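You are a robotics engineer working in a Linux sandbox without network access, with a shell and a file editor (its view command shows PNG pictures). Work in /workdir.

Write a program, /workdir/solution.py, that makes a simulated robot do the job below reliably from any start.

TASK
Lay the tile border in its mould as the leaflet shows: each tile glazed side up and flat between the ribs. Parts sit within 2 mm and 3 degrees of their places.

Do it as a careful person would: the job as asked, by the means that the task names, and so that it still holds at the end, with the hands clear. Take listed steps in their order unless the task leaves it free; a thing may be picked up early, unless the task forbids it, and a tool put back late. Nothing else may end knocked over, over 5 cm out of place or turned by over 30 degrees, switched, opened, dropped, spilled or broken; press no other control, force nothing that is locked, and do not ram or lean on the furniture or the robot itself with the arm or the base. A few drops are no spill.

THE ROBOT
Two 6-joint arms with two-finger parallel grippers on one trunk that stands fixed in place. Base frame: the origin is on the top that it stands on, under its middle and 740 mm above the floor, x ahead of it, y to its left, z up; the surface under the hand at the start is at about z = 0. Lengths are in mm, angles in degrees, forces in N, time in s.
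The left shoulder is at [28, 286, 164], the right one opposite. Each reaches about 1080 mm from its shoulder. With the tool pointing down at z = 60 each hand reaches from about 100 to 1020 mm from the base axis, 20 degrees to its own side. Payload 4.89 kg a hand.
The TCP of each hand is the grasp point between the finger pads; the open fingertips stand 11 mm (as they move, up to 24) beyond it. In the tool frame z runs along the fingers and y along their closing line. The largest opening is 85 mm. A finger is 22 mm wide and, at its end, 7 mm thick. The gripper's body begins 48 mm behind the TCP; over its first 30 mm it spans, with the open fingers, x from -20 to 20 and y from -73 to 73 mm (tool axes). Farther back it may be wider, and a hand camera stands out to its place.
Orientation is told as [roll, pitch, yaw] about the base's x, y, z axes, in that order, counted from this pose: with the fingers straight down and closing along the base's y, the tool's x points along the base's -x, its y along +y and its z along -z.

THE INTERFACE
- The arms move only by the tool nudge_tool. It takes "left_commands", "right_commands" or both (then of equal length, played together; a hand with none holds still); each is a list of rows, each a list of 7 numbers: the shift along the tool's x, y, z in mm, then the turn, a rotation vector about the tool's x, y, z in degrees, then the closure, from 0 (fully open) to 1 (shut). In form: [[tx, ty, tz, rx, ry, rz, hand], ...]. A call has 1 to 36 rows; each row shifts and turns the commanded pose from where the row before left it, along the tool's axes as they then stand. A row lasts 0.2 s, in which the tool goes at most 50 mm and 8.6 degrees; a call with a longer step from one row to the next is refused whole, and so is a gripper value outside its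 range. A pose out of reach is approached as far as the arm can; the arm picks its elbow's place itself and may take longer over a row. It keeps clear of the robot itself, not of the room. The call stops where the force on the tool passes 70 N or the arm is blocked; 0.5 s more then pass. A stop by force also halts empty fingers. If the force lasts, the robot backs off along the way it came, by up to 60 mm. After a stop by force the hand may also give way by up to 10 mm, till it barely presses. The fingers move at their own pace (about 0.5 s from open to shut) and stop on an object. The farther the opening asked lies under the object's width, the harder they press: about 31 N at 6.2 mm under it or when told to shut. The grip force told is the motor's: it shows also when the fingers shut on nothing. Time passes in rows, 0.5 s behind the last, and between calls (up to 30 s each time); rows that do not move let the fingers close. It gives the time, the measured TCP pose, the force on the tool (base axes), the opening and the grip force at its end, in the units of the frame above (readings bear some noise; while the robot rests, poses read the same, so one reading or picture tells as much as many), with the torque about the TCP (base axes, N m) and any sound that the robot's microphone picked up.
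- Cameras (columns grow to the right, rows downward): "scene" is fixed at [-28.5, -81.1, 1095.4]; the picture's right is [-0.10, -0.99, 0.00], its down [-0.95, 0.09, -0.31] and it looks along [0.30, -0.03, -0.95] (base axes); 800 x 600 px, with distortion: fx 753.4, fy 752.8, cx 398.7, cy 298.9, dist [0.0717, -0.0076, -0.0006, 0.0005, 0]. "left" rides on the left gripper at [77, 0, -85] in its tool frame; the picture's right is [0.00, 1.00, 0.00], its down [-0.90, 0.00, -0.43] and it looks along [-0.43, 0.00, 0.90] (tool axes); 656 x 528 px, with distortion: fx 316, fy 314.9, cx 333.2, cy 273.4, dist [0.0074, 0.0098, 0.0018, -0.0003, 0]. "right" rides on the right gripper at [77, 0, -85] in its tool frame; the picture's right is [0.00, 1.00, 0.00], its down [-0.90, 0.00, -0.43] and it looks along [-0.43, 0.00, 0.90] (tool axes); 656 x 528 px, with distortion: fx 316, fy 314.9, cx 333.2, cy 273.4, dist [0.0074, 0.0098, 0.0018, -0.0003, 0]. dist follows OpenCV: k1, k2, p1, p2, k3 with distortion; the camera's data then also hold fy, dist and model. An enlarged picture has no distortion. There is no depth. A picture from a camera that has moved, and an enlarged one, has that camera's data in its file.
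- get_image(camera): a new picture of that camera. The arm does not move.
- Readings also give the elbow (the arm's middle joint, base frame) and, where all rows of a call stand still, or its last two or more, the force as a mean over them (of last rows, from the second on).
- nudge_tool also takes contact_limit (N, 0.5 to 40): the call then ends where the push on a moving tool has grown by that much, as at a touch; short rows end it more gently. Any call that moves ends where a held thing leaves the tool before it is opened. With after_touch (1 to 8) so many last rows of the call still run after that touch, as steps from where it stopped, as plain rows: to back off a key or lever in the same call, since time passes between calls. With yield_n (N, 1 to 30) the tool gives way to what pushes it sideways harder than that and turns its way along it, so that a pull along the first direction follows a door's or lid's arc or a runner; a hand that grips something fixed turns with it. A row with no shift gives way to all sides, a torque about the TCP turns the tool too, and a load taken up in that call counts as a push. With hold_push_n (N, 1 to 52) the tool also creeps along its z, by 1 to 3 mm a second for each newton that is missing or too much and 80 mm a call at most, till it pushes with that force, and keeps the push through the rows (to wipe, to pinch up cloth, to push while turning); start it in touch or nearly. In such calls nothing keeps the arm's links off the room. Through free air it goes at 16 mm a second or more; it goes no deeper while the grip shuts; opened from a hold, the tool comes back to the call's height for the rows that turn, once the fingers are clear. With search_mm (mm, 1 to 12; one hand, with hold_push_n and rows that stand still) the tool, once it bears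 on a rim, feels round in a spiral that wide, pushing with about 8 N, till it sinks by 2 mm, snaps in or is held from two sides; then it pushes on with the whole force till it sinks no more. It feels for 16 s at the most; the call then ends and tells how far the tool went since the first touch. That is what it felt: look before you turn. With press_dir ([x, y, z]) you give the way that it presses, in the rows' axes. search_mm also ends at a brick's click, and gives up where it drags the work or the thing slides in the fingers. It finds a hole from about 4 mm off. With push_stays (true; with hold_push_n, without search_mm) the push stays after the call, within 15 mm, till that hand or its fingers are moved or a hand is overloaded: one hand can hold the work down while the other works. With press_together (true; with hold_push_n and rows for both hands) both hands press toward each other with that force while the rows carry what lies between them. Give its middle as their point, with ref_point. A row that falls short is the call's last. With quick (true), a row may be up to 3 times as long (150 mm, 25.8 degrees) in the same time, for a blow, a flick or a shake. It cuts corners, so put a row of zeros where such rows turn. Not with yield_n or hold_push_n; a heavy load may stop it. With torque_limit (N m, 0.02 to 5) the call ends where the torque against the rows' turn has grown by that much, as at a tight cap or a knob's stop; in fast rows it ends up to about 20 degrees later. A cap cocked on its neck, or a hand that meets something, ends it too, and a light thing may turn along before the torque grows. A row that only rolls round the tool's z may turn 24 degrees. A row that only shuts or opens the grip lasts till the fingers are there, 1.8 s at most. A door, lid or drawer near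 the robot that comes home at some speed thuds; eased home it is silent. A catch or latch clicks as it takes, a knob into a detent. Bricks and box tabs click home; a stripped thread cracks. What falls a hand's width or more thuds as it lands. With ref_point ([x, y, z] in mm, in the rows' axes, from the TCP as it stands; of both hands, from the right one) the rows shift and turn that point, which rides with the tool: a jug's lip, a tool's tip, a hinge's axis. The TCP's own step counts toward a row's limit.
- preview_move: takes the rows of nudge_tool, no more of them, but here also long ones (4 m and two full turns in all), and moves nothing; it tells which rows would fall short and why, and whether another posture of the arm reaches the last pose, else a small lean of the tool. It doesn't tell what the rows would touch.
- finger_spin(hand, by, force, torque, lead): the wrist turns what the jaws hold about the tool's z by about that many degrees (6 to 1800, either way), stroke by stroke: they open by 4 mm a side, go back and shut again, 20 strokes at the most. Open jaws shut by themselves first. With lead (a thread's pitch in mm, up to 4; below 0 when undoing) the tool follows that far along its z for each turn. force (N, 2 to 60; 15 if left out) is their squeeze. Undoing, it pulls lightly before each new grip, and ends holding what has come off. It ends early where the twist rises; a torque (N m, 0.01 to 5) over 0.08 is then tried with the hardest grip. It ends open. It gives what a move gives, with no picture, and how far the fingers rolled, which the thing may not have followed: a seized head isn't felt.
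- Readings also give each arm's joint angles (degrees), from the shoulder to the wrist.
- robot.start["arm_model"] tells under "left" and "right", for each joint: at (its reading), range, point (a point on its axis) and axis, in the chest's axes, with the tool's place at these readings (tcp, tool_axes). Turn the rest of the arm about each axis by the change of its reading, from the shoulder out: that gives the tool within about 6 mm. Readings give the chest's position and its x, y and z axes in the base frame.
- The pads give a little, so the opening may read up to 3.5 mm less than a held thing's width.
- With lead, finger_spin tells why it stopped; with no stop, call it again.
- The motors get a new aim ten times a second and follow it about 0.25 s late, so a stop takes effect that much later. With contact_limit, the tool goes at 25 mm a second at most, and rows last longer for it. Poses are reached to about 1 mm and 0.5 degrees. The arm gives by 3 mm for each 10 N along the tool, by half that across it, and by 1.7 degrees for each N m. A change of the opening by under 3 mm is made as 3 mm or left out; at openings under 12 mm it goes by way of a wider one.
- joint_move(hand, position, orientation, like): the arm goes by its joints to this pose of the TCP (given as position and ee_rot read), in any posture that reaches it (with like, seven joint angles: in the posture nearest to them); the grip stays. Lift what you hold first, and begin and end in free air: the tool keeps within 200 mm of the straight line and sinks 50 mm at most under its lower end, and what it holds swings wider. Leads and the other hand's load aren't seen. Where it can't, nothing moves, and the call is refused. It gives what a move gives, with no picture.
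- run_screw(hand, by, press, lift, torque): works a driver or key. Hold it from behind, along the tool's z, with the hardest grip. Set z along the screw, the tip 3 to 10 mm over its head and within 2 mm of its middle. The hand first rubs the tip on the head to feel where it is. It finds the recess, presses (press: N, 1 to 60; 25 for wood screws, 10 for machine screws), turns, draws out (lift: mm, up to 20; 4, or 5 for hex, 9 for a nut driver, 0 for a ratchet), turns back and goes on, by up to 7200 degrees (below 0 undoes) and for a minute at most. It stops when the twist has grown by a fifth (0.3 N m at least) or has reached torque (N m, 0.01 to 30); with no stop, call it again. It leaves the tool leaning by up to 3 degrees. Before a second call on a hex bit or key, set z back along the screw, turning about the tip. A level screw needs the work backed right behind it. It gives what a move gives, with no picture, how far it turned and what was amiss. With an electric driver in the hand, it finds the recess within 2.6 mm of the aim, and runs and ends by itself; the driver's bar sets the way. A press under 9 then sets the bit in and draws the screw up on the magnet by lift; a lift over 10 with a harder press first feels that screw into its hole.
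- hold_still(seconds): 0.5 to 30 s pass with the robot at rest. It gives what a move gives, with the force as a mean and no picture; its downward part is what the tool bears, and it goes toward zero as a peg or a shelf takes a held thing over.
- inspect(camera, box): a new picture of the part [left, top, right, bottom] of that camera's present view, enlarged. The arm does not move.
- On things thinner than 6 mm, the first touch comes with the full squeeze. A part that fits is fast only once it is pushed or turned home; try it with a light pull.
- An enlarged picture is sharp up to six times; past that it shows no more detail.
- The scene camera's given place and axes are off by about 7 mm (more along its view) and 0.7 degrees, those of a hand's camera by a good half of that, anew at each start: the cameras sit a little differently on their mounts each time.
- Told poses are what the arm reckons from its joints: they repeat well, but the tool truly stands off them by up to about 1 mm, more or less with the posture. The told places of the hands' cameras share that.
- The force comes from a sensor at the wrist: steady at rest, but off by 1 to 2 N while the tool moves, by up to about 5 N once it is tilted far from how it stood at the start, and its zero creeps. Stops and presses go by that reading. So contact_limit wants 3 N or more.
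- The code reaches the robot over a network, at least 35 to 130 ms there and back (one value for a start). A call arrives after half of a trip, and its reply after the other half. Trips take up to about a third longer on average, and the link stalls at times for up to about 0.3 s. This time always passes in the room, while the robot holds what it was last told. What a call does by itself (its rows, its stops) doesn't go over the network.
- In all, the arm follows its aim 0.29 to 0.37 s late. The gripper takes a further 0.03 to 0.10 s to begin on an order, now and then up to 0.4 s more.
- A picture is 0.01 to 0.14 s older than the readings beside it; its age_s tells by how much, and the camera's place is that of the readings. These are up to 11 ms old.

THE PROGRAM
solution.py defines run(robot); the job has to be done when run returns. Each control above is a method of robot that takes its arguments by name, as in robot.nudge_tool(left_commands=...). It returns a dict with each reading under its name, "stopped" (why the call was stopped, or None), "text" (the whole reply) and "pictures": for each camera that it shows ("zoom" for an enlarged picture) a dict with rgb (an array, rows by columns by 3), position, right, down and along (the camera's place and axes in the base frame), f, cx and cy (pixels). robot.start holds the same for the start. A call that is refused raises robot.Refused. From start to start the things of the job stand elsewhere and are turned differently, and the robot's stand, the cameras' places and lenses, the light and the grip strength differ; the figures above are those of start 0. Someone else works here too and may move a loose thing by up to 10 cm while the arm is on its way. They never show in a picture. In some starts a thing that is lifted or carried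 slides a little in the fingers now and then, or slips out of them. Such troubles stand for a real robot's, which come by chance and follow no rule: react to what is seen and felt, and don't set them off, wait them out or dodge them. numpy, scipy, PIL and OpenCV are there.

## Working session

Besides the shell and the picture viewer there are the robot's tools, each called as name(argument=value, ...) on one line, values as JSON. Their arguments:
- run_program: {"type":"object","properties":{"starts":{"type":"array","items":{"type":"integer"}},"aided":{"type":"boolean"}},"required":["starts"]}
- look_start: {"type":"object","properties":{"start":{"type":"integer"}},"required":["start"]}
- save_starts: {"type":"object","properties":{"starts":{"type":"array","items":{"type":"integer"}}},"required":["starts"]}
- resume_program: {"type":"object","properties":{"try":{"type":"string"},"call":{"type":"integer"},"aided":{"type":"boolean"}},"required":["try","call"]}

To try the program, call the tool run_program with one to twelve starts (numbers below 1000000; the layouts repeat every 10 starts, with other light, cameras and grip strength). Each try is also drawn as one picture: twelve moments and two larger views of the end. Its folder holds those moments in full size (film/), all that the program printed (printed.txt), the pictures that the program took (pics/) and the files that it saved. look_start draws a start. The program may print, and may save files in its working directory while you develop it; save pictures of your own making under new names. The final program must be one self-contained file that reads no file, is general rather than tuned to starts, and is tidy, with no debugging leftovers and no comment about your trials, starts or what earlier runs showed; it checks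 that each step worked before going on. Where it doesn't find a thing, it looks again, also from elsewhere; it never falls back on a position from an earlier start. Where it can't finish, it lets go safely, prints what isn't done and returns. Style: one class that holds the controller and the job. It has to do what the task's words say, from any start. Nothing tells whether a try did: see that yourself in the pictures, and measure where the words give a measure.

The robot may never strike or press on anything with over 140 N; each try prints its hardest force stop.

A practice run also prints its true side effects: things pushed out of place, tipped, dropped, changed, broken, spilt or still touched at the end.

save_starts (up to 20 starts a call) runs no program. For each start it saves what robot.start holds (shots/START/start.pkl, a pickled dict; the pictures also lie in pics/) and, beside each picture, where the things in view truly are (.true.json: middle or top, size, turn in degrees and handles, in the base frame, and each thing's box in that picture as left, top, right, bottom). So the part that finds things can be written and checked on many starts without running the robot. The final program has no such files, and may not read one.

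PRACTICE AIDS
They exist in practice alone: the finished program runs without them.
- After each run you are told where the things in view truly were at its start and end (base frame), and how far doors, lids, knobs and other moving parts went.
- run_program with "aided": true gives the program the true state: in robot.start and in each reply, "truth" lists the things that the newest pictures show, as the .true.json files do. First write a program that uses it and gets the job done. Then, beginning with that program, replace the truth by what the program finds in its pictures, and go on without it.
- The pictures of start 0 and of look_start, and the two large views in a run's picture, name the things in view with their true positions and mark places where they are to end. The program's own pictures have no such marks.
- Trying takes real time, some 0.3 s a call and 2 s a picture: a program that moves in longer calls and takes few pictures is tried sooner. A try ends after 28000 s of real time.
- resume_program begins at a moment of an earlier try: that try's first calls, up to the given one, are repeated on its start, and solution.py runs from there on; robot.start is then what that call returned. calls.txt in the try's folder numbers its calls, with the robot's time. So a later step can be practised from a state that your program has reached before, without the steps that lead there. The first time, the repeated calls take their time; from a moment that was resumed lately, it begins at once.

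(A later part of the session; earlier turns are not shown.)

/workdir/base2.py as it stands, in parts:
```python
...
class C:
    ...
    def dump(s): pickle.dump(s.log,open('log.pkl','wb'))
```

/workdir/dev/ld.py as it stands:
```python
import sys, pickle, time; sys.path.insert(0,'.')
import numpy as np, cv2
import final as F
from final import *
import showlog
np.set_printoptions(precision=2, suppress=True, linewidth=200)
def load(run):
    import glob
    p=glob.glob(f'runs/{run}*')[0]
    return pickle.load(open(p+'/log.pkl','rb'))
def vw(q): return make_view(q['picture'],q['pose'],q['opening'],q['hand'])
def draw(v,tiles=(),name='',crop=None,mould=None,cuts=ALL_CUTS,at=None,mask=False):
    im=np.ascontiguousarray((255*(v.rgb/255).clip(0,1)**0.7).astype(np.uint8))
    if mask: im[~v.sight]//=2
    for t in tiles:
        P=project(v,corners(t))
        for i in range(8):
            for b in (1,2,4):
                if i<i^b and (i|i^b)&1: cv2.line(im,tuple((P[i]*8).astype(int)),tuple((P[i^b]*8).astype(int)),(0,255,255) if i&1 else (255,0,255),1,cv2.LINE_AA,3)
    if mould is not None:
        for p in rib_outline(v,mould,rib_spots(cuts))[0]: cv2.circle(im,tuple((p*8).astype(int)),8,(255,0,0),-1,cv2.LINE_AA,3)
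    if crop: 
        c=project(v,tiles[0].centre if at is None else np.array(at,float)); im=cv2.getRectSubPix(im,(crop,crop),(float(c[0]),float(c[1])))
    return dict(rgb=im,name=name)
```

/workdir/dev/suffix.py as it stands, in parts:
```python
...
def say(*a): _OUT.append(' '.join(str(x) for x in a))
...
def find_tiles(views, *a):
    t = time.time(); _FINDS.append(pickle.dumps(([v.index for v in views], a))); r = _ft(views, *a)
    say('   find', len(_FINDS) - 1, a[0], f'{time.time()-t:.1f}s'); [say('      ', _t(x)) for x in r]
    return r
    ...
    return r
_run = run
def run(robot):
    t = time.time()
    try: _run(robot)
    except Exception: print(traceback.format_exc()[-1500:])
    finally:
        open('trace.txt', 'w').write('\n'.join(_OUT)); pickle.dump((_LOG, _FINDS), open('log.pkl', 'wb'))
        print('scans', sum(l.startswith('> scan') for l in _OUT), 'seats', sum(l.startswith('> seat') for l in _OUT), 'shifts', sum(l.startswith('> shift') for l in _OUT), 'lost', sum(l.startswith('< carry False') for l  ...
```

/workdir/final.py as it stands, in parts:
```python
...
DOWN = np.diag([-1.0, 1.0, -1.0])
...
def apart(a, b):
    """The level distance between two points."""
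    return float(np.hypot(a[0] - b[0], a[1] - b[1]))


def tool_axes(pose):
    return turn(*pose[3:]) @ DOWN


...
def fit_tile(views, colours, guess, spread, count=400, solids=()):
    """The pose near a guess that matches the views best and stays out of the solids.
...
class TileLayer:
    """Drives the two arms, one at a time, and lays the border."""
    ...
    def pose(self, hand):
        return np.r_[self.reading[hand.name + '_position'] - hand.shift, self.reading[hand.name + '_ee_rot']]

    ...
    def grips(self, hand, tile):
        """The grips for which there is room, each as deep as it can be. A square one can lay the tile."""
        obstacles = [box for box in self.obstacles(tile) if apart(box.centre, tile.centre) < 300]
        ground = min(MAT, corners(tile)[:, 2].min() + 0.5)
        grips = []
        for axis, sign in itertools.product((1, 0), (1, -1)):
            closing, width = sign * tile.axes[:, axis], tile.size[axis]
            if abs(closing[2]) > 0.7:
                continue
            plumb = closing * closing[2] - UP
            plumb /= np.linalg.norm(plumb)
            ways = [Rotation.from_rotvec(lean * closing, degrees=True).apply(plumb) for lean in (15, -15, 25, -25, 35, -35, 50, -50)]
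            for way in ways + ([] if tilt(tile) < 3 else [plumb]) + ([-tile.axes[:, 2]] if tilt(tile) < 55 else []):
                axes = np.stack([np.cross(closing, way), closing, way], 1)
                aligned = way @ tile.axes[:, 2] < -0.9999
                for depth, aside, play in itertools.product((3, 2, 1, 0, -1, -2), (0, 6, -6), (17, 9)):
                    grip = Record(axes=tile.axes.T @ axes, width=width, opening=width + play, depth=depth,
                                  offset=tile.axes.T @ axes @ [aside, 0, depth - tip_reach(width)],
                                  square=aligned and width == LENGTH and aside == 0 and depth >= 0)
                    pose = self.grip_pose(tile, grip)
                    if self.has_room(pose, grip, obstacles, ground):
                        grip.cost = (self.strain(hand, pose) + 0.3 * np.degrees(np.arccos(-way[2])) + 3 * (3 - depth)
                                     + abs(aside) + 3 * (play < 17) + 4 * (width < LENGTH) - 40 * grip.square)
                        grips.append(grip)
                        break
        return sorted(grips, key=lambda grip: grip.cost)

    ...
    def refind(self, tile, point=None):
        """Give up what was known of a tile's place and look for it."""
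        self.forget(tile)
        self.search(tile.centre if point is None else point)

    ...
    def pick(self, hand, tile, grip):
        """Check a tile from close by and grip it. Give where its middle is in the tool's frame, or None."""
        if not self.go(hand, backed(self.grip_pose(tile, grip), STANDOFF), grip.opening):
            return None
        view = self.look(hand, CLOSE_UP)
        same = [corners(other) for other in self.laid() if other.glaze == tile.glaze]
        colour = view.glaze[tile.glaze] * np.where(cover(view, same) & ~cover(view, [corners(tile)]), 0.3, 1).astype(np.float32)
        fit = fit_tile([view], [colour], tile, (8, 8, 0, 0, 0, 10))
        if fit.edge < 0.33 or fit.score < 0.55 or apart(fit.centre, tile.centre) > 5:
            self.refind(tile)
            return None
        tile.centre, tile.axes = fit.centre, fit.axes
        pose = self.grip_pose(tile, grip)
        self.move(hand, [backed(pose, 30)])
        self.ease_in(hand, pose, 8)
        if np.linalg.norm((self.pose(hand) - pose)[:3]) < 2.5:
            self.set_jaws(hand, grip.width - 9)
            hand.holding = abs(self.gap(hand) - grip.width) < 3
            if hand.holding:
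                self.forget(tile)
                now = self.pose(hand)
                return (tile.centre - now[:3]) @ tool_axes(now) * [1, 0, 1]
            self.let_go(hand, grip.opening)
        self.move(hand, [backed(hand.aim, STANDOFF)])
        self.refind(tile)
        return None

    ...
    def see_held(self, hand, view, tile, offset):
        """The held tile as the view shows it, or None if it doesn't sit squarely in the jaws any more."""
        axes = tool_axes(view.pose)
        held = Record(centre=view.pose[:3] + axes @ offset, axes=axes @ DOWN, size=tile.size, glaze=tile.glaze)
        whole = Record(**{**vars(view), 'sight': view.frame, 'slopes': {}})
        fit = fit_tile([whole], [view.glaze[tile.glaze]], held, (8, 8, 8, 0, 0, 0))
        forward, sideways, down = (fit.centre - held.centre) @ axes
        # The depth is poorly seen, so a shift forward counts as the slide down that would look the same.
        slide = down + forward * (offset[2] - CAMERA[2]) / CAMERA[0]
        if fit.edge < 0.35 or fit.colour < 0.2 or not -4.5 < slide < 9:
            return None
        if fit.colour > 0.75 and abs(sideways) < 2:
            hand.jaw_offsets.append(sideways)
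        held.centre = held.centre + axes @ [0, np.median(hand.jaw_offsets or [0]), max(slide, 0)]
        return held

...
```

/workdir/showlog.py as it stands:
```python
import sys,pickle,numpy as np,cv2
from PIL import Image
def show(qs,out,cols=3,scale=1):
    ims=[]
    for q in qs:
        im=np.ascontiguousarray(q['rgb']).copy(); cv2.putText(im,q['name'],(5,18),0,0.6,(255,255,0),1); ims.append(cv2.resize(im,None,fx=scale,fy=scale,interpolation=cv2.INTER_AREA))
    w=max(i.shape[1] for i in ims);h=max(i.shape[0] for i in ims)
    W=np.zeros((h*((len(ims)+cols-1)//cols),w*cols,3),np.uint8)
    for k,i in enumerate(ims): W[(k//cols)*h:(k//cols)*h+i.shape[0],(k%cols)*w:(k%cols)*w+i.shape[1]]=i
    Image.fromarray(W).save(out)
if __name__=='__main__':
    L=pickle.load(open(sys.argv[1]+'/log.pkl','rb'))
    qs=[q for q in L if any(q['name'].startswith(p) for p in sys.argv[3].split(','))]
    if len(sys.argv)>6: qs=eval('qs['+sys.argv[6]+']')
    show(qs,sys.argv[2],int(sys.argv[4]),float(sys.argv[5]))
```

View /workdir/my/a.png

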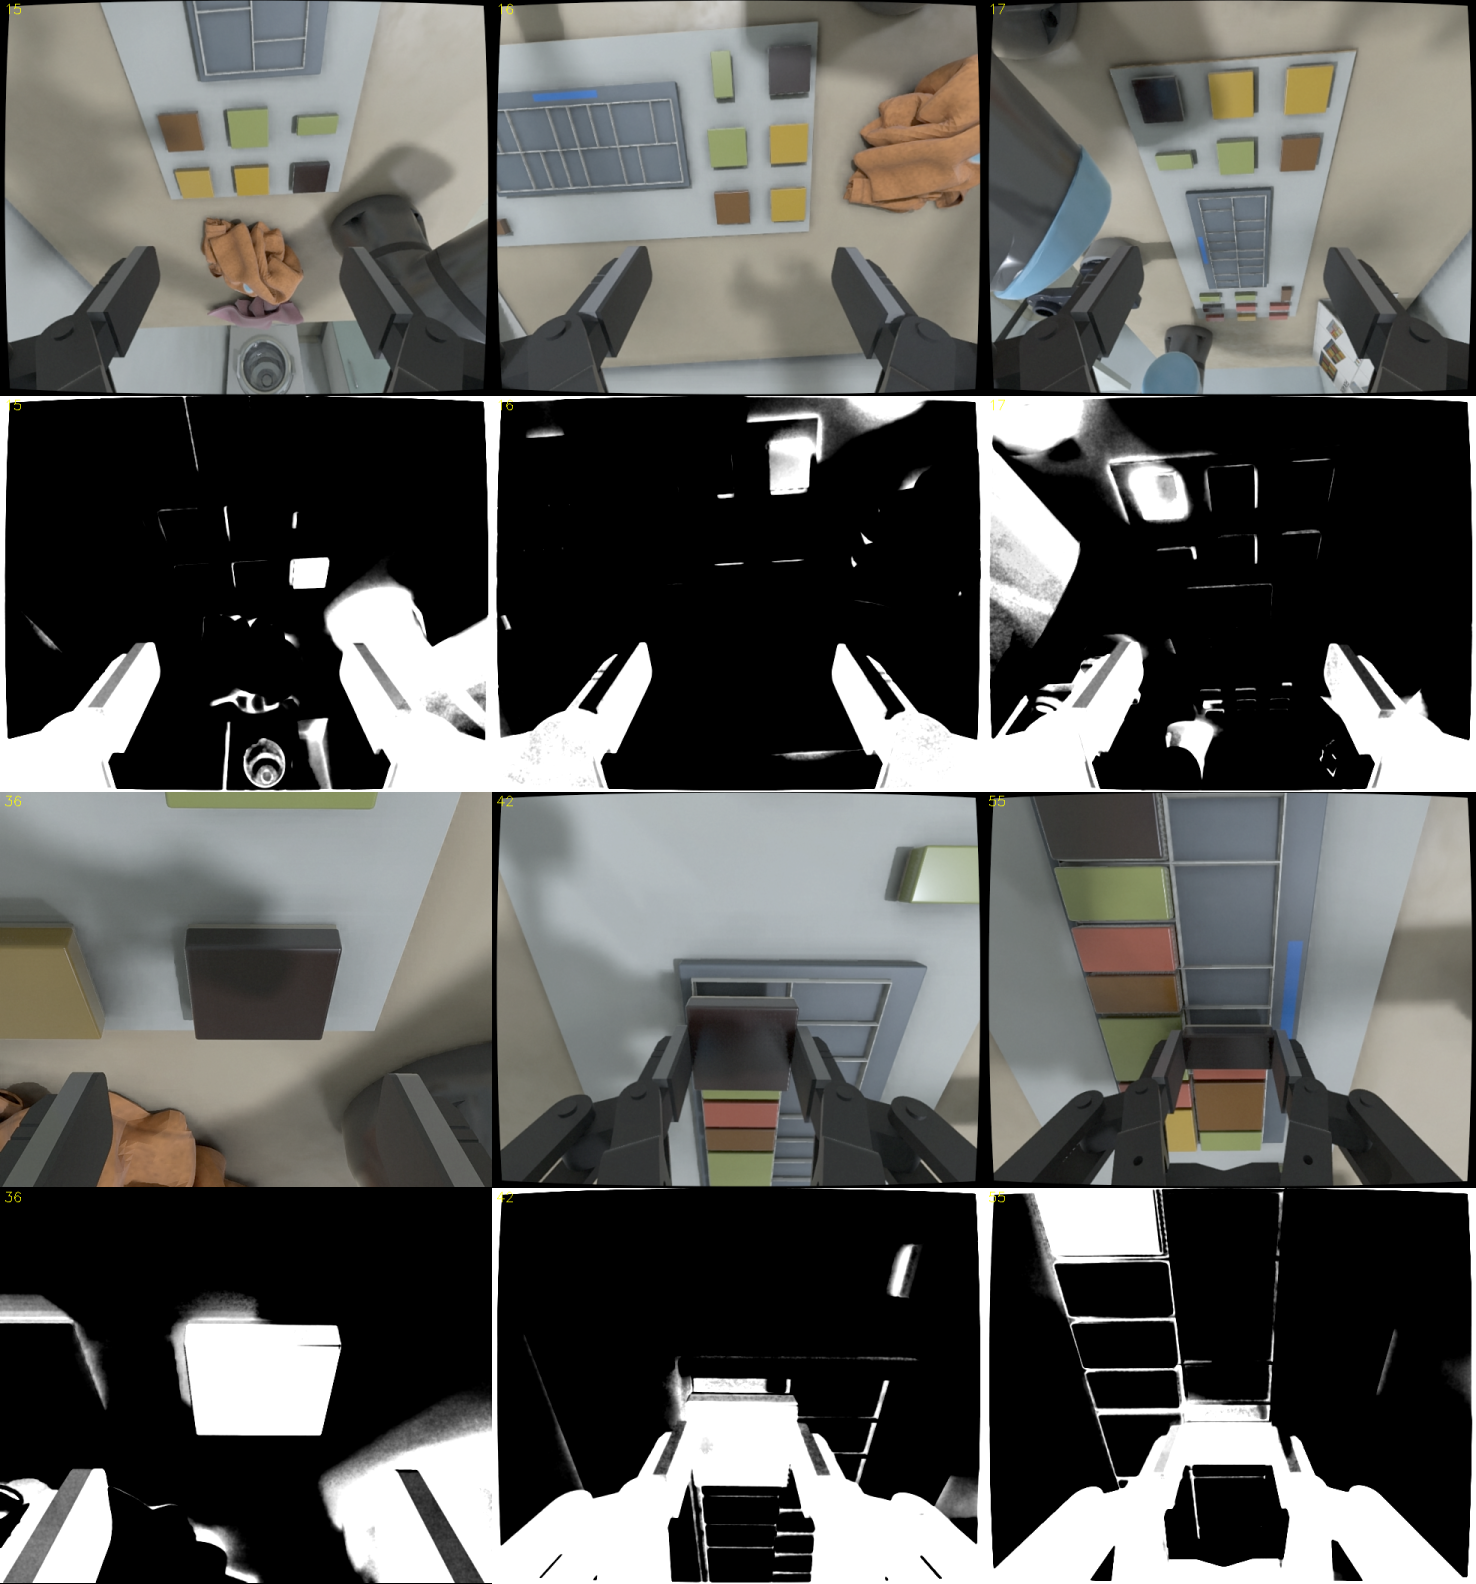

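```bash
cd /workdir && cat > dev/a3.py <<'EOF'
from ld import *
import re
L,FN=load('008')
T=open('runs/008_start1/trace.txt').read().split('\n')
for i,q in enumerate(L):
    ln=q['line']
    if ln+2<len(T) and T[ln+2].startswith('< see_held'):
        m=re.match(r'< see_held ([a-z]+)(\d+)',T[ln+2]); gl,w=m[1],float(m[2])
        off=[l for l in T[:ln] if l.startswith('< pick [')][-1]; off=np.array(off[8:-1].split(),float)
        v=vw(q); axes=tool_axes(v.pose)
        held=Record(centre=v.pose[:3]+axes@off,axes=axes@DOWN,size=np.array([w,49,12.]),glaze=gl)
        whole=Record(**{**vars(v),'sight':v.frame,'slopes':{}})
        f=fit_tile([whole],[v.glaze[gl]*v.sight],held,(8,8,8,0,0,0))
        d=(f.centre-held.centre)@axes
        print(i,q['hand'].name,gl,w,d,round(d[2]+d[0]*(off[2]+85)/77,2),round(f.edge,2),round(f.colour,2))
EOF
python dev/a3.py
```

```text
19 left yellow 49.0 [-0.41 -0.9   0.92] 0.37 0.7 1.0
22 right red 23.0 [-2.47 -0.39  2.88] -0.43 0.63 1.0
25 left green 49.0 [-0.8  -0.61  1.06] -0.01 0.64 0.95
28 right brown 23.0 [-2.06 -0.07  3.11] 0.34 0.63 0.89
31 right red 23.0 [-2.12  0.05  2.13] -0.7 0.57 1.0
34 right green 23.0 [-1.83 -0.09  2.84] 0.38 0.58 0.93
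42 left black 49.0 [-0.81 -0.82  1.29] 0.19 0.58 0.71
45 right green 23.0 [ 0.97 -0.29  0.09] 1.4 0.65 1.0
48 left brown 49.0 [-0.74 -0.54  0.69] -0.3 0.63 0.93
51 right red 23.0 [-1.98 -0.01  2.58] -0.08 0.59 0.99
55 right black 23.0 [-0.52 -0.34  1.68] 0.98 0.57 0.66
59 left green 23.0 [ 0.36 -0.37  0.25] 0.73 0.54 0.92
63 left yellow 49.0 [ 0.05 -0.75  0.66] 0.73 0.67 1.0
67 right red 23.0 [0.08 0.01 1.03] 1.14 0.63 1.0
71 right yellow 23.0 [0.18 0.04 0.63] 0.88 0.68 1.0
```

```bash
cd /workdir && cat > dev/ed.py <<'EOF'
class Ed:
    def __init__(self,p='final.py'): self.p=p; self.s=open(p).read()
    def rep(self,a,b):
        assert self.s.count(a)==1,(self.s.count(a),a)
        self.s=self.s.replace(a,b)
    def between(self,a,b,new):
        assert self.s.count(a)==1,(self.s.count(a),a)
        i=self.s.index(a); j=self.s.index(b,i+1); self.s=self.s[:i]+new+self.s[j:]
    def save(self): open(self.p,'w').write(self.s)
EOF
cat > dev/e1.py <<'EOF'
from ed import Ed
e=Ed()
e.rep("fit_tile([whole], [view.glaze[tile.glaze]], held,","fit_tile([whole], [view.glaze[tile.glaze] * view.sight], held,")
e.rep("np.degrees(np.arccos(-way[2]))","np.degrees(np.arccos(min(-way[2], 1)))")
e.rep('''        if fit.edge < 0.33 or fit.score < 0.55 or apart(fit.centre, tile.centre) > 5:
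            self.refind(tile)
            return None
        tile.centre, tile.axes = fit.centre, fit.axes
''','''        moved = apart(fit.centre, tile.centre)
        if fit.edge < 0.33 or fit.score < 0.55 or moved > 7.5:
            self.refind(tile)
            return None
        tile.centre, tile.axes = fit.centre, fit.axes
        if moved > 4:
            return None
''')
e.save()
e=Ed('dev/suffix.py')
e.rep('''_run = run
def run(robot):
    t = time.time()
''','''class _Proxy:
    def __init__(self, robot): self._r = robot; self.n = 0; self.start = robot.start; self.Refused = robot.Refused
    def __getattr__(self, name):
        f = getattr(self._r, name)
        def g(**k):
            self.n += 1; return f(**k)
        return g
_STATES = {}
_tc = TileLayer.try_cell
def _tc2(self, cell):
    _STATES[self.robot.n] = pickle.dumps({k: v for k, v in vars(self).items() if k not in ('robot', 'reading')}); say('# call', self.robot.n)
    return _tc(self, cell)
TileLayer.try_cell = _tc2
_run = run
def run(robot):
    t = time.time(); robot = _Proxy(robot)
''')
e.rep("open('log.pkl', 'wb'))","open('log.pkl', 'wb')); pickle.dump(_STATES, open('states.pkl', 'wb'))")
e.rep("'real', round(time.time() - t))","'real', round(time.time() - t), 'cpu', round(time.process_time()))")
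e.rep("a[0], f'{time","[(g, int(w)) for g, w in a[0]], f'{time")
e.save()
EOF
python dev/e1.py && cat final.py dev/suffix.py > solution.py; du -sh runs/008_start1; df -h . | tail -1
```

```text
108M	runs/008_start1
/dev/vda        252G  2.5G   79G   3% /
```

run_program(starts=[2,5,7,10])

```text
start 2: the program ran to its end; ended at 632 s after 494 calls; force stops 0; side effects: none; picture: runs/009_start2/film.png
truly, at the start (base frame, mm): mosaic mould middle [255.0, 26.0, 16.0], turned -89.0 degrees; square yellow tile middle [358.0, 318.0, 15.0], turned -154.0 degrees; narrow red tile middle [277.0, -209.0, 15.0], turned -89.0 degrees; square green tile middle [266.0, 221.0, 15.0], turned -89.0 degrees; narrow brown tile middle [375.0, -140.0, 15.0], turned 21.0 degrees; narrow red tile middle [194.0, -266.0, 15.0], turned -89.0 degrees; narrow green tile middle [191.0, -156.0, 15.0], turned -89.0 degrees; square black tile middle [179.0, 299.0, 15.0], turned -89.0 degrees; narrow green tile middle [181.0, 219.0, 15.0], turned -89.0 degrees; square brown tile middle [347.0, 236.0, 15.0], turned 103.0 degrees; narrow red tile middle [364.0, -261.0, 15.0], turned -89.0 degrees; narrow black tile middle [192.0, -211.0, 15.0], turned -89.0 degrees; narrow green tile middle [276.0, -154.0, 15.0], turned -89.0 degrees; square yellow tile middle [264.0, 301.0, 15.0], turned -89.0 degrees; narrow red tile middle [362.0, -206.0, 15.0], turned -89.0 degrees; narrow yellow tile middle [279.0, -264.0, 15.0], turned -89.0 degrees
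truly, at the end (base frame, mm): mosaic mould middle [256.0, 26.0, 16.0], turned -89.0 degrees; square yellow tile middle [285.0, 131.0, 25.0], turned -89.0 degrees; narrow red tile middle [234.0, 64.0, 25.0], turned -88.0 degrees; square green tile middle [287.0, 53.0, 25.0], turned -89.0 degrees; narrow brown tile middle [288.0, 14.0, 25.0], turned 91.0 degrees; narrow red tile middle [238.0, -65.0, 25.0], turned -89.0 degrees; narrow green tile middle [232.0, 143.0, 25.0], turned -89.0 degrees; square black tile middle [290.0, -77.0, 25.0], turned -89.0 degrees; narrow green tile middle [236.0, 12.0, 25.0], turned -88.0 degrees; square brown tile middle [234.0, 103.0, 25.0], turned 91.0 degrees; narrow red tile middle [288.0, -12.0, 25.0], turned -89.0 degrees; narrow black tile middle [235.0, 39.0, 25.0], turned -88.0 degrees; narrow green tile middle [289.0, -38.0, 25.0], turned -89.0 degrees; square yellow tile middle [237.0, -27.0, 25.0], turned -88.0 degrees; narrow red tile middle [286.0, 92.0, 25.0], turned -89.0 degrees; narrow yellow tile middle [238.0, -92.0, 25.0], turned -88.0 degrees
scans 3 seats 15 shifts 7 lost 0 real 966 cpu 36

start 5: the program ran to its end; ended at 718 s after 523 calls; force stops 0; side effects: none; picture: runs/009_start5/film.png
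truly, at the start (base frame, mm): mosaic mould middle [256.0, 125.0, 16.0], turned -93.0 degrees; square yellow tile middle [362.0, 386.0, 15.0], turned 41.0 degrees; narrow red tile middle [258.0, -110.0, 15.0], turned -93.0 degrees; square green tile middle [283.0, 319.0, 15.0], turned -93.0 degrees; narrow brown tile middle [346.0, -60.0, 15.0], turned -93.0 degrees; narrow red tile middle [170.0, -160.0, 15.0], turned -93.0 degrees; narrow green tile middle [176.0, -50.0, 15.0], turned -93.0 degrees; square black tile middle [203.0, 404.0, 15.0], turned -93.0 degrees; narrow green tile middle [198.0, 324.0, 15.0], turned -93.0 degrees; square brown tile middle [368.0, 314.0, 15.0], turned -93.0 degrees; narrow red tile middle [340.0, -170.0, 15.0], turned -93.0 degrees; narrow black tile middle [173.0, -105.0, 15.0], turned -93.0 degrees; narrow green tile middle [261.0, -55.0, 15.0], turned -93.0 degrees; square yellow tile middle [288.0, 399.0, 15.0], turned -93.0 degrees; narrow red tile middle [343.0, -115.0, 15.0], turned -93.0 degrees; narrow yellow tile middle [255.0, -165.0, 15.0], turned -93.0 degrees
truly, at the end (base frame, mm): mosaic mould middle [256.0, 126.0, 16.0], turned -93.0 degrees; square yellow tile middle [294.0, 228.0, 25.0], turned 87.0 degrees; narrow red tile middle [238.0, 166.0, 25.0], turned -94.0 degrees; square green tile middle [289.0, 150.0, 25.0], turned -93.0 degrees; narrow brown tile middle [288.0, 111.0, 25.0], turned -93.0 degrees; narrow red tile middle [230.0, 36.0, 25.0], turned -93.0 degrees; narrow green tile middle [243.0, 244.0, 25.0], turned -93.0 degrees; square black tile middle [282.0, 20.0, 25.0], turned -3.0 degrees; narrow green tile middle [235.0, 114.0, 25.0], turned -92.0 degrees; square brown tile middle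 [240.0, 205.0, 25.0], turned -93.0 degrees; narrow red tile middle [285.0, 85.0, 25.0], turned -94.0 degrees; narrow black tile middle [237.0, 140.0, 25.0], turned -92.0 degrees; narrow green tile middle [284.0, 59.0, 25.0], turned -94.0 degrees; square yellow tile middle [233.0, 75.0, 25.0], turned -3.0 degrees; narrow red tile middle [292.0, 189.0, 25.0], turned -94.0 degrees; narrow yellow tile middle [230.0, 10.0, 25.0], turned -94.0 degrees
scans 5 seats 15 shifts 7 lost 1 real 1112 cpu 79

start 7: the program ran to its end; ended at 618 s after 511 calls; force stops 0; side effects: none; picture: runs/009_start7/film.png
truly, at the start (base frame, mm): mosaic mould middle [246.0, 22.0, 16.0], turned -93.0 degrees; square yellow tile middle [362.0, 291.0, 15.0], turned -93.0 degrees; narrow red tile middle [263.0, -230.0, 15.0], turned -86.0 degrees; square green tile middle [273.0, 216.0, 15.0], turned -93.0 degrees; narrow brown tile middle [337.0, -163.0, 15.0], turned -93.0 degrees; narrow red tile middle [161.0, -264.0, 15.0], turned -93.0 degrees; narrow green tile middle [167.0, -154.0, 15.0], turned -93.0 degrees; square black tile middle [204.0, 276.0, 15.0], turned 21.0 degrees; square brown tile middle [376.0, 225.0, 15.0], turned 176.0 degrees; narrow red tile middle [330.0, -273.0, 15.0], turned -93.0 degrees; narrow black tile middle [164.0, -209.0, 15.0], turned -93.0 degrees; narrow green tile middle [252.0, -159.0, 15.0], turned -93.0 degrees; square yellow tile middle [277.0, 296.0, 15.0], turned -93.0 degrees; narrow red tile middle [334.0, -218.0, 15.0], turned -93.0 degrees; narrow yellow tile middle [246.0, -269.0, 15.0], turned -93.0 degrees; leaflet middle [537.0, -462.0, 133.0], turned -91.0 degrees
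truly, at the end (base frame, mm): mosaic mould middle [246.0, 22.0, 16.0], turned -93.0 degrees; square yellow tile middle [284.0, 124.0, 25.0], turned -93.0 degrees; narrow red tile middle [229.0, 62.0, 25.0], turned -93.0 degrees; square green tile middle [280.0, 47.0, 25.0], turned -93.0 degrees; narrow brown tile middle [277.0, 8.0, 25.0], turned -93.0 degrees; narrow red tile middle [221.0, -68.0, 25.0], turned -93.0 degrees; square black tile middle [272.0, -83.0, 25.0], turned -3.0 degrees; narrow green tile middle [225.0, 10.0, 25.0], turned -93.0 degrees; square brown tile middle [230.0, 101.0, 25.0], turned 177.0 degrees; narrow red tile middle [276.0, -18.0, 25.0], turned -94.0 degrees; narrow black tile middle [227.0, 36.0, 25.0], turned -94.0 degrees; narrow green tile middle [275.0, -45.0, 25.0], turned -93.0 degrees; square yellow tile middle [223.0, -29.0, 25.0], turned -93.0 degrees; narrow red tile middle [282.0, 86.0, 25.0], turned -93.0 degrees; narrow yellow tile middle [220.0, -94.0, 25.0], turned -92.0 degrees; leaflet middle [537.0, -462.0, 133.0], turned -91.0 degrees
scans 3 seats 15 shifts 7 lost 0 real 940 cpu 38

start 10: the program ran to its end; ended at 599 s after 496 calls; force stops 0; side effects: none; picture: runs/009_start10/film.png
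truly, at the start (base frame, mm): mosaic mould middle [243.0, 14.0, 16.0], turned -91.0 degrees; square yellow tile middle [348.0, 288.0, 15.0], turned -91.0 degrees; narrow red tile middle [256.0, -221.0, 15.0], turned -91.0 degrees; square green tile middle [262.0, 209.0, 15.0], turned -91.0 degrees; narrow brown tile middle [342.0, -167.0, 15.0], turned -91.0 degrees; narrow red tile middle [170.0, -275.0, 15.0], turned -91.0 degrees; narrow green tile middle [172.0, -165.0, 15.0], turned -91.0 degrees; square black tile middle [192.0, 297.0, 15.0], turned 167.0 degrees; narrow green tile middle [168.0, 219.0, 15.0], turned -41.0 degrees; square brown tile middle [347.0, 208.0, 15.0], turned -91.0 degrees; narrow red tile middle [340.0, -277.0, 15.0], turned -91.0 degrees; narrow black tile middle [171.0, -220.0, 15.0], turned -91.0 degrees; narrow green tile middle [245.0, -154.0, 15.0], turned 75.0 degrees; square yellow tile middle [263.0, 289.0, 15.0], turned -91.0 degrees; narrow red tile middle [341.0, -222.0, 15.0], turned -91.0 degrees; narrow yellow tile middle [255.0, -276.0, 15.0], turned -91.0 degrees
truly, at the end (base frame, mm): mosaic mould middle [243.0, 15.0, 16.0], turned -91.0 degrees; square yellow tile middle [277.0, 118.0, 25.0], turned -91.0 degrees; narrow red tile middle [224.0, 54.0, 25.0], turned -90.0 degrees; square green tile middle [275.0, 41.0, 25.0], turned -91.0 degrees; narrow brown tile middle [275.0, 2.0, 25.0], turned -91.0 degrees; narrow red tile middle [222.0, -76.0, 25.0], turned -91.0 degrees; narrow green tile middle [225.0, 131.0, 25.0], turned -91.0 degrees; square black tile middle [274.0, -89.0, 25.0], turned 179.0 degrees; narrow green tile middle [223.0, 2.0, 25.0], turned 90.0 degrees; square brown tile middle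 [224.0, 93.0, 25.0], turned -91.0 degrees; narrow red tile middle [275.0, -24.0, 25.0], turned -91.0 degrees; narrow black tile middle [223.0, 28.0, 25.0], turned -90.0 degrees; narrow green tile middle [274.0, -51.0, 25.0], turned 90.0 degrees; square yellow tile middle [223.0, -38.0, 25.0], turned -91.0 degrees; narrow red tile middle [276.0, 79.0, 25.0], turned -91.0 degrees; narrow yellow tile middle [222.0, -102.0, 25.0], turned -91.0 degrees
scans 3 seats 15 shifts 6 lost 1 real 920 cpu 35
```

```bash
cd /workdir; for r in 2 5 7 10; do echo == $r; grep -v '^   mv' runs/009_start$r/trace.txt | grep -B6 -A14 '^> scan.*True\|^> refind' | cut -c1-200; done; cat runs/009_start2/printed.txt
```

```text
== 2
# call 87
> try_cell cell(red,-65.0,26.0) t 127.2
> lay right red23 [ 361.6 -204.9   15. ] yaw 91.9 tilt 0.0 e0.66 c1.00 grip(w49.0 d3 op66.0 sqTrue) cell(red,-65.0,26.0) 91.48 t 131.0
> pick right red23 [ 361.6 -204.9   15. ] yaw 91.9 tilt 0.0 e0.66 c1.00 grip(w49.0 d3 op66.0 sqTrue) t 131.0
   pic 21
   fit red23 [ 366.8 -196.9   15. ] yaw 82.3 tilt 0.0 e0.10 c0.15 d [5.3 8.  0. ]
> refind red23 [ 361.6 -204.9   15. ] yaw 91.9 tilt 0.0 e0.66 c1.00 t 134.7
> scan right [ 361.6 -204.9] 220 True t 134.7
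   pic 22
   pic 23
   pic 24
   find 2 [('red', 23)] 3.0s
       red23 [ 337.8 -187.1   15. ] yaw 90.0 tilt 0.0 e0.65 c1.00
# call 101
> try_cell cell(red,-65.0,26.0) t 144.4
> shift red23 [ 337.8 -187.1   15. ] yaw 90.0 tilt 0.0 e0.65 c1.00 t 144.4
> pick right red23 [ 337.8 -187.1   15. ] yaw 90.0 tilt 0.0 e0.65 c1.00 grip(w49.0 d3 op66.0 sqFalse) t 144.4
   pic 25
   fit red23 [ 337.1 -187.5   15. ] yaw 89.6 tilt 0.0 e0.66 c1.00 d [-0.6 -0.4  0. ]
< pick [ 5.6 -0.  18.6]
> set_down right red23 [ 337.1 -187.5   15. ] yaw 89.6 tilt 0.0 e0.65 c1.00 grip(w49.0 d3 op66.0 sqFalse) [380.2 -54.2  33.2   0.    0.   90. ] red23 [380.2 -60.2  15. ] yaw 90.0 tilt 0.0 t 161.0
< carry True
== 5
# call 216
> try_cell cell(black,104.0,26.0) t 290.1
> shift black49 [202.7 405.8  15. ] yaw -3.3 tilt 0.0 e0.40 c0.57 t 290.1
> pick left black49 [202.7 405.8  15. ] yaw -3.3 tilt 0.0 e0.40 c0.57 grip(w49.0 d2 op66.0 sqFalse) t 290.1
   pic 38
   fit black49 [202.5 405.5  15. ] yaw -3.2 tilt 0.0 e0.65 c0.99 d [-0.2 -0.3  0. ]
> refind black49 [202.5 405.5  15. ] yaw -3.2 tilt 0.0 e0.40 c0.57 t 299.3
> scan left [202.5 405.5] 220 True t 299.3
   pic 39
   pic 40
   pic 41
   find 2 [('black', 49)] 22.0s
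       black49 [219.3 378.6  23.1] yaw -3.8 tilt 9.7 e0.44 c0.60
< shift True
# call 240
> try_cell cell(black,104.0,26.0) t 314.6
> shift black49 [219.3 378.6  23.1] yaw -3.8 tilt 9.7 e0.44 c0.60 t 314.6
> pick left black49 [219.3 378.6  23.1] yaw -3.8 tilt 9.7 e0.44 c0.60 grip(w49.0 d3 op66.0 sqFalse) t 314.6
   pic 42
   fit black49 [219.2 379.6  23.1] yaw -2.2 tilt 9.7 e0.33 c0.96 d [-0.1  1.   0. ]
> refind black49 [219.2 379.6  23.1] yaw -2.2 tilt 9.7 e0.44 c0.60 t 350.8
> scan left [219.2 379.6] 220 True t 350.8
   pic 43
   pic 44
   pic 45
   find 3 [('black', 49)] 21.1s
       black49 [221.  374.3  15. ] yaw -4.5 tilt 0.0 e0.45 c0.58
< shift True
# call 262
> try_cell cell(black,104.0,26.0) t 366.0
> shift black49 [221.  374.3  15. ] yaw -4.5 tilt 0.0 e0.45 c0.58 t 366.0
> pick left black49 [221.  374.3  15. ] yaw -4.5 tilt 0.0 e0.45 c0.58 grip(w49.0 d1 op58.0 sqFalse) t 366.0
   pic 46
   fit black49 [217.9 375.   15. ] yaw -4.9 tilt 0.0 e0.60 c0.95 d [-3.   0.7  0. ]
< pick [-6. -0. 21.]
> set_down left black49 [217.9 375.   15. ] yaw -4.9 tilt 0.0 e0.45 c0.58 grip(w49.0 d1 op58.0 sqFalse) [372.4 396.6  35.8  -0.   25.   40.5] black49 [370.  394.6  15. ] yaw 40.5 tilt 0.0 t 399.3
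--
> try_cell cell(yellow,52.0,-26.0) t 606.9
> lay left yellow49 [346.  402.6  15. ] yaw 132.0 tilt 0.0 grip(w49.0 d3 op66.0 sqTrue) cell(yellow,52.0,-26.0) 86.75 t 606.9
> pick left yellow49 [346.  402.6  15. ] yaw 132.0 tilt 0.0 grip(w49.0 d3 op66.0 sqTrue) t 606.9
   pic 68
   fit yellow49 [345.9 401.7  15. ] yaw 132.1 tilt 0.0 e0.65 c1.00 d [-0.1 -0.8  0. ]
< pick [ 0.3  0.  18.2]
> scan left [333.2 364.5] 220 True t 616.2
   pic 69
   pic 70
   pic 71
   find 4 [('yellow', 49)] 1.9s
       yellow49 [341.8 388.3  15. ] yaw 46.2 tilt 0.0 e0.67 c1.00
< carry False
# call 452
> try_cell cell(yellow,52.0,-26.0) t 626.5
> lay left yellow49 [341.8 388.3  15. ] yaw 46.2 tilt 0.0 e0.67 c1.00 grip(w49.0 d3 op66.0 sqTrue) cell(yellow,52.0,-26.0) 86.75 t 626.5
> pick left yellow49 [341.8 388.3  15. ] yaw 46.2 tilt 0.0 e0.67 c1.00 grip(w49.0 d3 op66.0 sqTrue) t 626.5
   pic 72
   fit yellow49 [341.2 388.5  15. ] yaw 46.3 tilt 0.0 e0.67 c1.00 d [-0.5  0.2  0. ]
< pick [-0.4 -0.  18.7]
< carry True
== 7
# call 245
> try_cell cell(brown,-78.0,-26.0) t 326.5
> lay left brown49 [375.2 225.5  15. ] yaw -4.3 tilt 0.0 e0.59 c1.00 grip(w49.0 d3 op66.0 sqTrue) cell(brown,-78.0,-26.0) 86.77 t 330.5
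> pick left brown49 [375.2 225.5  15. ] yaw -4.3 tilt 0.0 e0.59 c1.00 grip(w49.0 d3 op66.0 sqTrue) t 330.5
   pic 43
   fit brown49 [375.2 225.   15. ] yaw -4.2 tilt 0.0 e0.60 c1.00 d [-0.1 -0.5  0. ]
> refind brown49 [375.2 225.   15. ] yaw -4.2 tilt 0.0 e0.59 c1.00 t 341.7
> scan left [375.2 225. ] 220 True t 341.7
   pic 44
   pic 45
   pic 46
   find 2 [('brown', 49)] 4.8s
       brown49 [368.5 280.6  15. ] yaw -2.0 tilt 0.0 e0.62 c0.98
       brown49 [336.1 383.7   3. ] yaw 85.0 tilt 38.9 e0.39 c0.56
# call 265
> try_cell cell(brown,-78.0,-26.0) t 350.6
> lay left brown49 [368.5 280.6  15. ] yaw -2.0 tilt 0.0 e0.62 c0.98 grip(w49.0 d3 op66.0 sqTrue) cell(brown,-78.0,-26.0) 86.77 t 350.6
> pick left brown49 [368.5 280.6  15. ] yaw -2.0 tilt 0.0 e0.62 c0.98 grip(w49.0 d3 op66.0 sqTrue) t 350.6
   pic 47
   fit brown49 [368.1 280.5  15. ] yaw -2.0 tilt 0.0 e0.61 c1.00 d [-0.4 -0.   0. ]
< pick [ 0.3 -0.  18.2]
< carry True
== 10
> try_cell cell(red,91.0,-26.0) t 505.0
> lay right red23 [ 223.3 -184.4   15. ] yaw 89.1 tilt 0.0 grip(w49.0 d3 op66.0 sqTrue) cell(red,91.0,-26.0) 89.21 t 505.0
> pick right red23 [ 223.3 -184.4   15. ] yaw 89.1 tilt 0.0 grip(w49.0 d3 op66.0 sqTrue) t 505.0
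   pic 62
   fit red23 [ 223.4 -185.4   15. ] yaw 89.1 tilt 0.0 e0.62 c1.00 d [ 0.1 -1.   0. ]
< pick [ 0.4  0.  18.3]
> scan right [ 222.6 -136.8] 220 True t 513.8
   pic 63
   pic 64
   pic 65
   find 2 [('red', 23)] 2.7s
       red23 [ 222.6 -138.7   15. ] yaw -89.1 tilt 0.0 e0.66 c1.00
< carry False
# call 429
> try_cell cell(red,91.0,-26.0) t 522.7
> lay right red23 [ 222.6 -138.7   15. ] yaw -89.1 tilt 0.0 e0.66 c1.00 grip(w49.0 d3 op66.0 sqTrue) cell(red,91.0,-26.0) 89.21 t 522.7
> pick right red23 [ 222.6 -138.7   15. ] yaw -89.1 tilt 0.0 e0.66 c1.00 grip(w49.0 d3 op66.0 sqTrue) t 522.7
   pic 66
   fit red23 [ 222.2 -139.1   15. ] yaw -88.5 tilt 0.0 e0.62 c1.00 d [-0.3 -0.4  0. ]
< pick [ 0.2  0.  18. ]
< carry True
scans 3 seats 15 shifts 7 lost 0 real 966 cpu 36
```

```bash
cd /workdir && sed -n '/# call 216/,/try_cell cell(green,-117/p' runs/009_start5/trace.txt | cut -c1-200 | head -90; sed -n '/# call 245/,/# call 265/p' runs/009_start7/trace.txt | cut -c1-200
```

```text
# call 216
> try_cell cell(black,104.0,26.0) t 290.1
> shift black49 [202.7 405.8  15. ] yaw -3.3 tilt 0.0 e0.40 c0.57 t 290.1
> pick left black49 [202.7 405.8  15. ] yaw -3.3 tilt 0.0 e0.40 c0.57 grip(w49.0 d2 op66.0 sqFalse) t 290.1
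   mv l [229.9 404.2  87.5   0.   25.   -3.3] err [-0.9 -0.1 -0.4  0.   0.   0.1] op 66.4 F [1.7, 0.4, 0.4]  
   pic 38
   fit black49 [202.5 405.5  15. ] yaw -3.2 tilt 0.0 e0.65 c0.99 d [-0.2 -0.3  0. ]
   mv l [217.8 404.7  62.1   0.   25.   -3.2] err [ 0.2  0.3  0.7 -0.   0.1  0. ] op 66.4 F [2.0, 0.0, 1.1]  
   mv l [208.5 405.2  42.2   0.   25.   -3.2] err [-0.1  0.1  0.2 -0.   0.   0. ] op 66.4 F [1.7, 0.3, 0.6] [4] 
   mv l [205.2 405.4  34.9   0.   25.   -3.2] err [ 2.9 -0.2  6.1 -0.1  0.   0. ] op 66.4 F [1.6, 1.3, 2.2] [4] the force on the tool changed by as much as w
   mv l [232.5 403.9  93.6  -0.1  25.   -3.2] err [ 0.3 -0.   0.1  0.2  0.   0. ] op 66.4 F [0.8, 0.8, 0.6]  
> refind black49 [202.5 405.5  15. ] yaw -3.2 tilt 0.0 e0.40 c0.57 t 299.3
> scan left [202.5 405.5] 220 True t 299.3
   mv l [220.1 496.  116.1   0.   30.   79. ] err [ 0.  -0.5 -0.2 -0.3  0.  -0.4] op 85.3 F [0.8, -0.3, 0.9]  
   pic 39
   mv l [244.2 397.4 146.    0.    5.  -11. ] err [ 0.3 -0.5  0.1  0.3 -0.1 -0.3] op 85.3 F [1.7, -0.2, -0.1]  
   pic 40
   mv l [ 184.9  315.   116.1    0.    30.  -101. ] err [ 0.1 -0.3 -0.7  0.1 -0.2  0. ] op 85.3 F [0.4, 0.6, -0.4]  
   pic 41
   find 2 [('black', 49)] 22.0s
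       black49 [219.3 378.6  23.1] yaw -3.8 tilt 9.7 e0.44 c0.60
< shift True
# call 240
> try_cell cell(black,104.0,26.0) t 314.6
> shift black49 [219.3 378.6  23.1] yaw -3.8 tilt 9.7 e0.44 c0.60 t 314.6
> pick left black49 [219.3 378.6  23.1] yaw -3.8 tilt 9.7 e0.44 c0.60 grip(w49.0 d3 op66.0 sqFalse) t 314.6
   mv l [252.2 388.   91.1 -10.6  24.6  -8.3] err [-0.2  0.2  0.5 -0.2  0.2  0.2] op 66.4 F [2.0, 0.1, 0.0]  
   pic 42
   fit black49 [219.2 379.6  23.1] yaw -2.2 tilt 9.7 e0.33 c0.96 d [-0.1  1.   0. ]
   mv l [239.9 386.1  66.1 -10.6  24.6  -6.7] err [-0.4 -0.3  0.5  0.1 -0.   0.1] op 66.4 F [2.0, 0.1, 0.7]  
   mv l [230.5 383.1  46.5 -10.6  24.6  -6.7] err [-0.1  0.1  0.   0.   0.1  0. ] op 66.4 F [2.2, 0.2, 0.2] [4] 
   mv l [227.  382.1  39.3 -10.6  24.6  -6.7] err [-0.9  0.2  0.1  0.   0.1  0. ] op 66.4 F [2.2, 0.3, 1.0] [4] 
   mv l [226.5 382.2  39.4 -10.6  24.7  -6.7] err [ 1.2  1.3  2.4 -0.2 -0.2 -0.1] op 38.1 F [1.8, 4.5, 7.2]  
   mv l [227.3 383.2  41.4 -10.7  24.6  -6.7] err [ 0.6  1.1  1.6 -0.1  0.  -0.1] op 66.4 F [1.4, 0.6, 0.0]  
   mv l [252.4 391.8  94.5 -10.7  24.6  -6.8] err [-1.5 -2.2 -3.3  0.   0.  -0. ] op 66.4 F [1.8, 0.0, 0.0]  
> refind black49 [219.2 379.6  23.1] yaw -2.2 tilt 9.7 e0.44 c0.60 t 350.8
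> scan left [219.2 379.6] 220 True t 350.8
   mv l [218.5 376.2 152.8   0.  -15.   78.4] err [ 0.2  0.  -0.4  0.  -0.3  0.1] op 85.3 F [0.4, 0.1, -0.6]  
   pic 43
   mv l [260.9 371.1 146.    0.    5.  -11.6] err [ 0.4  0.2 -0.9  0.  -0.1 -0.1] op 85.3 F [1.2, -0.5, -0.7]  
   pic 44
   mv l [ 206.4  317.   136.7    0.    15.  -101.6] err [ 0.2  0.4  0.  -0.1 -0.3 -0.2] op 85.3 F [0.5, 0.5, -0.5]  
   pic 45
   find 3 [('black', 49)] 21.1s
       black49 [221.  374.3  15. ] yaw -4.5 tilt 0.0 e0.45 c0.58
< shift True
# call 262
> try_cell cell(black,104.0,26.0) t 366.0
> shift black49 [221.  374.3  15. ] yaw -4.5 tilt 0.0 e0.45 c0.58 t 366.0
> pick left black49 [221.  374.3  15. ] yaw -4.5 tilt 0.0 e0.45 c0.58 grip(w49.0 d1 op58.0 sqFalse) t 366.0
   mv l [248.5 372.1  88.4  -0.   25.   -4.5] err [-0.4  0.4 -0.4  0.   0.2  0.1] op 58.3 F [1.9, 0.4, -0.2]  
   pic 46
   fit black49 [217.9 375.   15. ] yaw -4.9 tilt 0.0 e0.60 c0.95 d [-3.   0.7  0. ]
   mv l [233.6 373.6  63.    0.   25.   -4.9] err [ 0.5 -0.1 -0.2  0.1  0.2  0. ] op 58.3 F [1.4, 0.7, 0.4]  
   mv l [224.4 374.4  43.1   0.   25.   -4.9] err [-0.2 -0.3  0.1  0.1  0.2 -0.1] op 58.3 F [2.1, 0.5, 0.3] [4] 
   mv l [221.  374.7  35.8   0.   25.   -4.9] err [ 0.3  0.1 -0.   0.1  0.2 -0.1] op 58.3 F [1.7, 0.9, 0.8] [4] 
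   mv l [221.1 374.7  35.8   0.   25.1  -4.9] err [ 0.3  0.1  0.8 -0.   0.  -0.1] op 48.9 F [2.3, 2.0, 3.3]  
< pick [-6. -0. 21.]
> set_down left black49 [217.9 375.   15. ] yaw -4.9 tilt 0.0 e0.45 c0.58 grip(w49.0 d1 op58.0 sqFalse) [372.4 396.6  35.8  -0.   25.   40.5] black49 [370.  394.6  15. ] yaw 40.5 tilt 0.0 t 399.3
   mv l [372.4 396.6  64.8  -0.   25.   40.5] err [-0.8  0.4 -0.5 -0.2  0.1 -0.1] op 48.9 F [1.1, 0.0, -0.4]  
< carry True
   mv l [372.4 396.6  23.8  -0.   25.   40.5] err [-0.3  0.8 12.8 -0.1  0.1 -0.1] op 48.9 F [1.7, -0.5, 2.3] [4]  the force on the tool changed by as much as 
   mv l [372.  397.4  36.6  -0.1  25.1  40.4] err [0. 0. 0. 0. 0. 0.] op 58.1 F [1.7, -0.2, 1.2]  
   mv l [390.7 413.4  89.1  -0.1  25.1  40.4] err [-0.4  0.2  0.7 -0.1 -0.1  0. ] op 58.1 F [1.9, -0.1, 0.1]  
< shift True
# call 276
> try_cell cell(black,104.0,26.0) t 407.3
> lay left black49 [370.  394.6  15. ] yaw 40.5 tilt 0.0 grip(w49.0 d3 op66.0 sqTrue) cell(black,104.0,26.0) 86.70 t 407.3
> pick left black49 [370.  394.6  15. ] yaw 40.5 tilt 0.0 grip(w49.0 d3 op66.0 sqTrue) t 407.3
   mv l [370.  394.6  91.2   0.    0.   40.5] err [ 0.4  0.1 -0.4  0.   0.   0.1] op 65.9 F [0.7, 0.4, 0.4]  
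   pic 47
   fit black49 [369.  394.8  15. ] yaw 40.5 tilt 0.0 e0.50 c0.80 d [-1.   0.2  0. ]
   mv l [369.  394.8  63.2   0.    0.   40.5] err [ 0.3 -0.   0.2  0.   0.1  0.1] op 65.9 F [0.9, 0.5, 0.4]  
   mv l [369.  394.8  41.2   0.    0.   40.5] err [0.4 0.1 0.4 0.  0.  0.1] op 65.9 F [0.1, 0.0, 0.2] [4] 
   mv l [369.  394.8  33.2   0.    0.   40.5] err [ 0.2 -0.  -0.2  0.   0.1  0.1] op 65.9 F [0.7, 0.3, 0.2] [4] 
   mv l [369.  394.7  33.1   0.    0.   40.5] err [-0.  -0.   0.1  0.  -0.   0.1] op 48.9 F [-0.2, 0.7, 1.0]  
< pick [ 0.   0.  18.2]
   mv l [282.1  21.1  62.2   0.    0.   86.7] err [ 0.2 -0.7 -0.8  0.  -0.1  0. ] op 48.9 F [0.3, 0.5, -0.7]  
< carry True
   pic 48
   fit black49 [282.9  19.9  41.2] yaw 86.7 tilt 0.1 e0.57 c0.74 d [ 0.7 -0.5 -2. ]
< see_held black49 [282.8  20.4  40.6] yaw 86.7 tilt 0.1
   mould fit([262.5 126.1  19.  -93.3] 0.97 n29) d [ 0.4 -0.3  0.  -0. ]
   mv l [281.9  20.8  54.2   0.    0.   86.7] err [ 0.7 -0.2 -0.7  0.  -0.1  0. ] op 48.9 F [1.0, 0.0, 0.2] [4] 
   mv l [281.9  20.8  41.2   0.    0.   86.7] err [ 0.3  0.2  2.9  0.  -0.1  0. ] op 48.9 F [1.8, 0.2, 0.7] [4] the force on the tool changed by as much as w
   mv l [282.1  21.   44.1   0.   -0.1  86.7] err [-0.1  0.   0.   0.   0.   0. ] op 57.2 F [0.7, 0.2, 0.4]  
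> seat left cell(black,104.0,26.0) black49 [282.4  20.8  25. ] yaw -93.3 tilt 0.0 86.69 t 423.4
   mv l [282.4  20.8  62.9   0.    0.   86.7] err [ 0.3 -0.5 -0.2 -0.1  0.   0. ] op 57.2 F [0.3, 0.2, -0.6]  
   mv l [282.6  20.6  62.8  -0.    0.   86.7] err [ 0.1 -0.2 -0.  -0.1  0.   0. ] op 24.0 F [0.0, 0.1, -0.5]  
   mv l [282.4  20.8  49.9   0.    0.   86.7] err [-0.1 -0.2  5.1  0.   0.   0. ] op 24.0 F [0.5, 0.0, 0.9] [4] the force on the tool changed by as much as w
# call 245
> try_cell cell(brown,-78.0,-26.0) t 326.5
   mv r [ 400. -330.  330.    0.    0.    0.] err [-2.5 -0.2  0.8  0.2  0.1  0. ] op 66.1 F [-0.8, 0.5, -0.7]  
> lay left brown49 [375.2 225.5  15. ] yaw -4.3 tilt 0.0 e0.59 c1.00 grip(w49.0 d3 op66.0 sqTrue) cell(brown,-78.0,-26.0) 86.77 t 330.5
> pick left brown49 [375.2 225.5  15. ] yaw -4.3 tilt 0.0 e0.59 c1.00 grip(w49.0 d3 op66.0 sqTrue) t 330.5
   mv l [375.2 225.5  91.2   0.    0.   85.7] err [-0.4 -0.1  0.4 -0.1  0.3  0.1] op 66.1 F [-1.0, -0.4, -0.2]  
   pic 43
   fit brown49 [375.2 225.   15. ] yaw -4.2 tilt 0.0 e0.60 c1.00 d [-0.1 -0.5  0. ]
   mv l [375.2 225.   63.2   0.    0.   85.8] err [-0.1  0.4  0.2  0.   0.3 -0.1] op 66.1 F [-0.9, 0.1, -0.6]  
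   mv l [375.2 225.   41.2   0.    0.   85.8] err [ 0.5 -0.  -0.1 -0.1  0.3 -0.1] op 66.1 F [-0.6, 0.3, -0.3] [4] 
   mv l [375.2 225.   33.2   0.    0.   85.8] err [ 0.2 -0.3 -0.2  0.  -0.4 -0.1] op 66.1 F [-0.8, 0.3, -0.7] [4] 
   mv l [375.3 224.9  33.1   0.   -0.2  85.8] err [ 0.2 -0.2 -0.1  0.  -0.2 -0.1] op 40.0 F [-0.9, 0.4, -0.4]  
   mv l [375.3 224.8  33.1   0.   -0.3  85.7] err [ 0.  -0.1 -0.1  0.  -0.1 -0. ] op 66.1 F [-0.8, 0.3, -0.6]  
   mv l [375.3 224.4  91.    0.   -0.3  85.7] err [-0.2  0.6 -0.  -0.1 -0.1 -0. ] op 66.1 F [-0.6, 0.3, -0.6]  
> refind brown49 [375.2 225.   15. ] yaw -4.2 tilt 0.0 e0.59 c1.00 t 341.7
> scan left [375.2 225. ] 220 True t 341.7
   mv l [374.5 221.5 152.8   0.  -15.   79. ] err [0.6 0.2 0.2 0.2 0.3 0.1] op 85.1 F [-0.6, 0.0, -0.6]  
   pic 44
   mv l [416.9 216.9 146.    0.    5.  -11. ] err [-0.4  0.3  0.2 -0.1 -0.2  0.1] op 85.1 F [-1.3, 0.2, -0.6]  
   pic 45
   mv l [ 375.8  228.4  152.8    0.   -15.  -101. ] err [-0.4 -0.3  0.4  0.  -0.1 -0.2] op 85.1 F [-1.3, 0.3, -0.4]  
   pic 46
   find 2 [('brown', 49)] 4.8s
       brown49 [368.5 280.6  15. ] yaw -2.0 tilt 0.0 e0.62 c0.98
       brown49 [336.1 383.7   3. ] yaw 85.0 tilt 38.9 e0.39 c0.56
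# call 265
```

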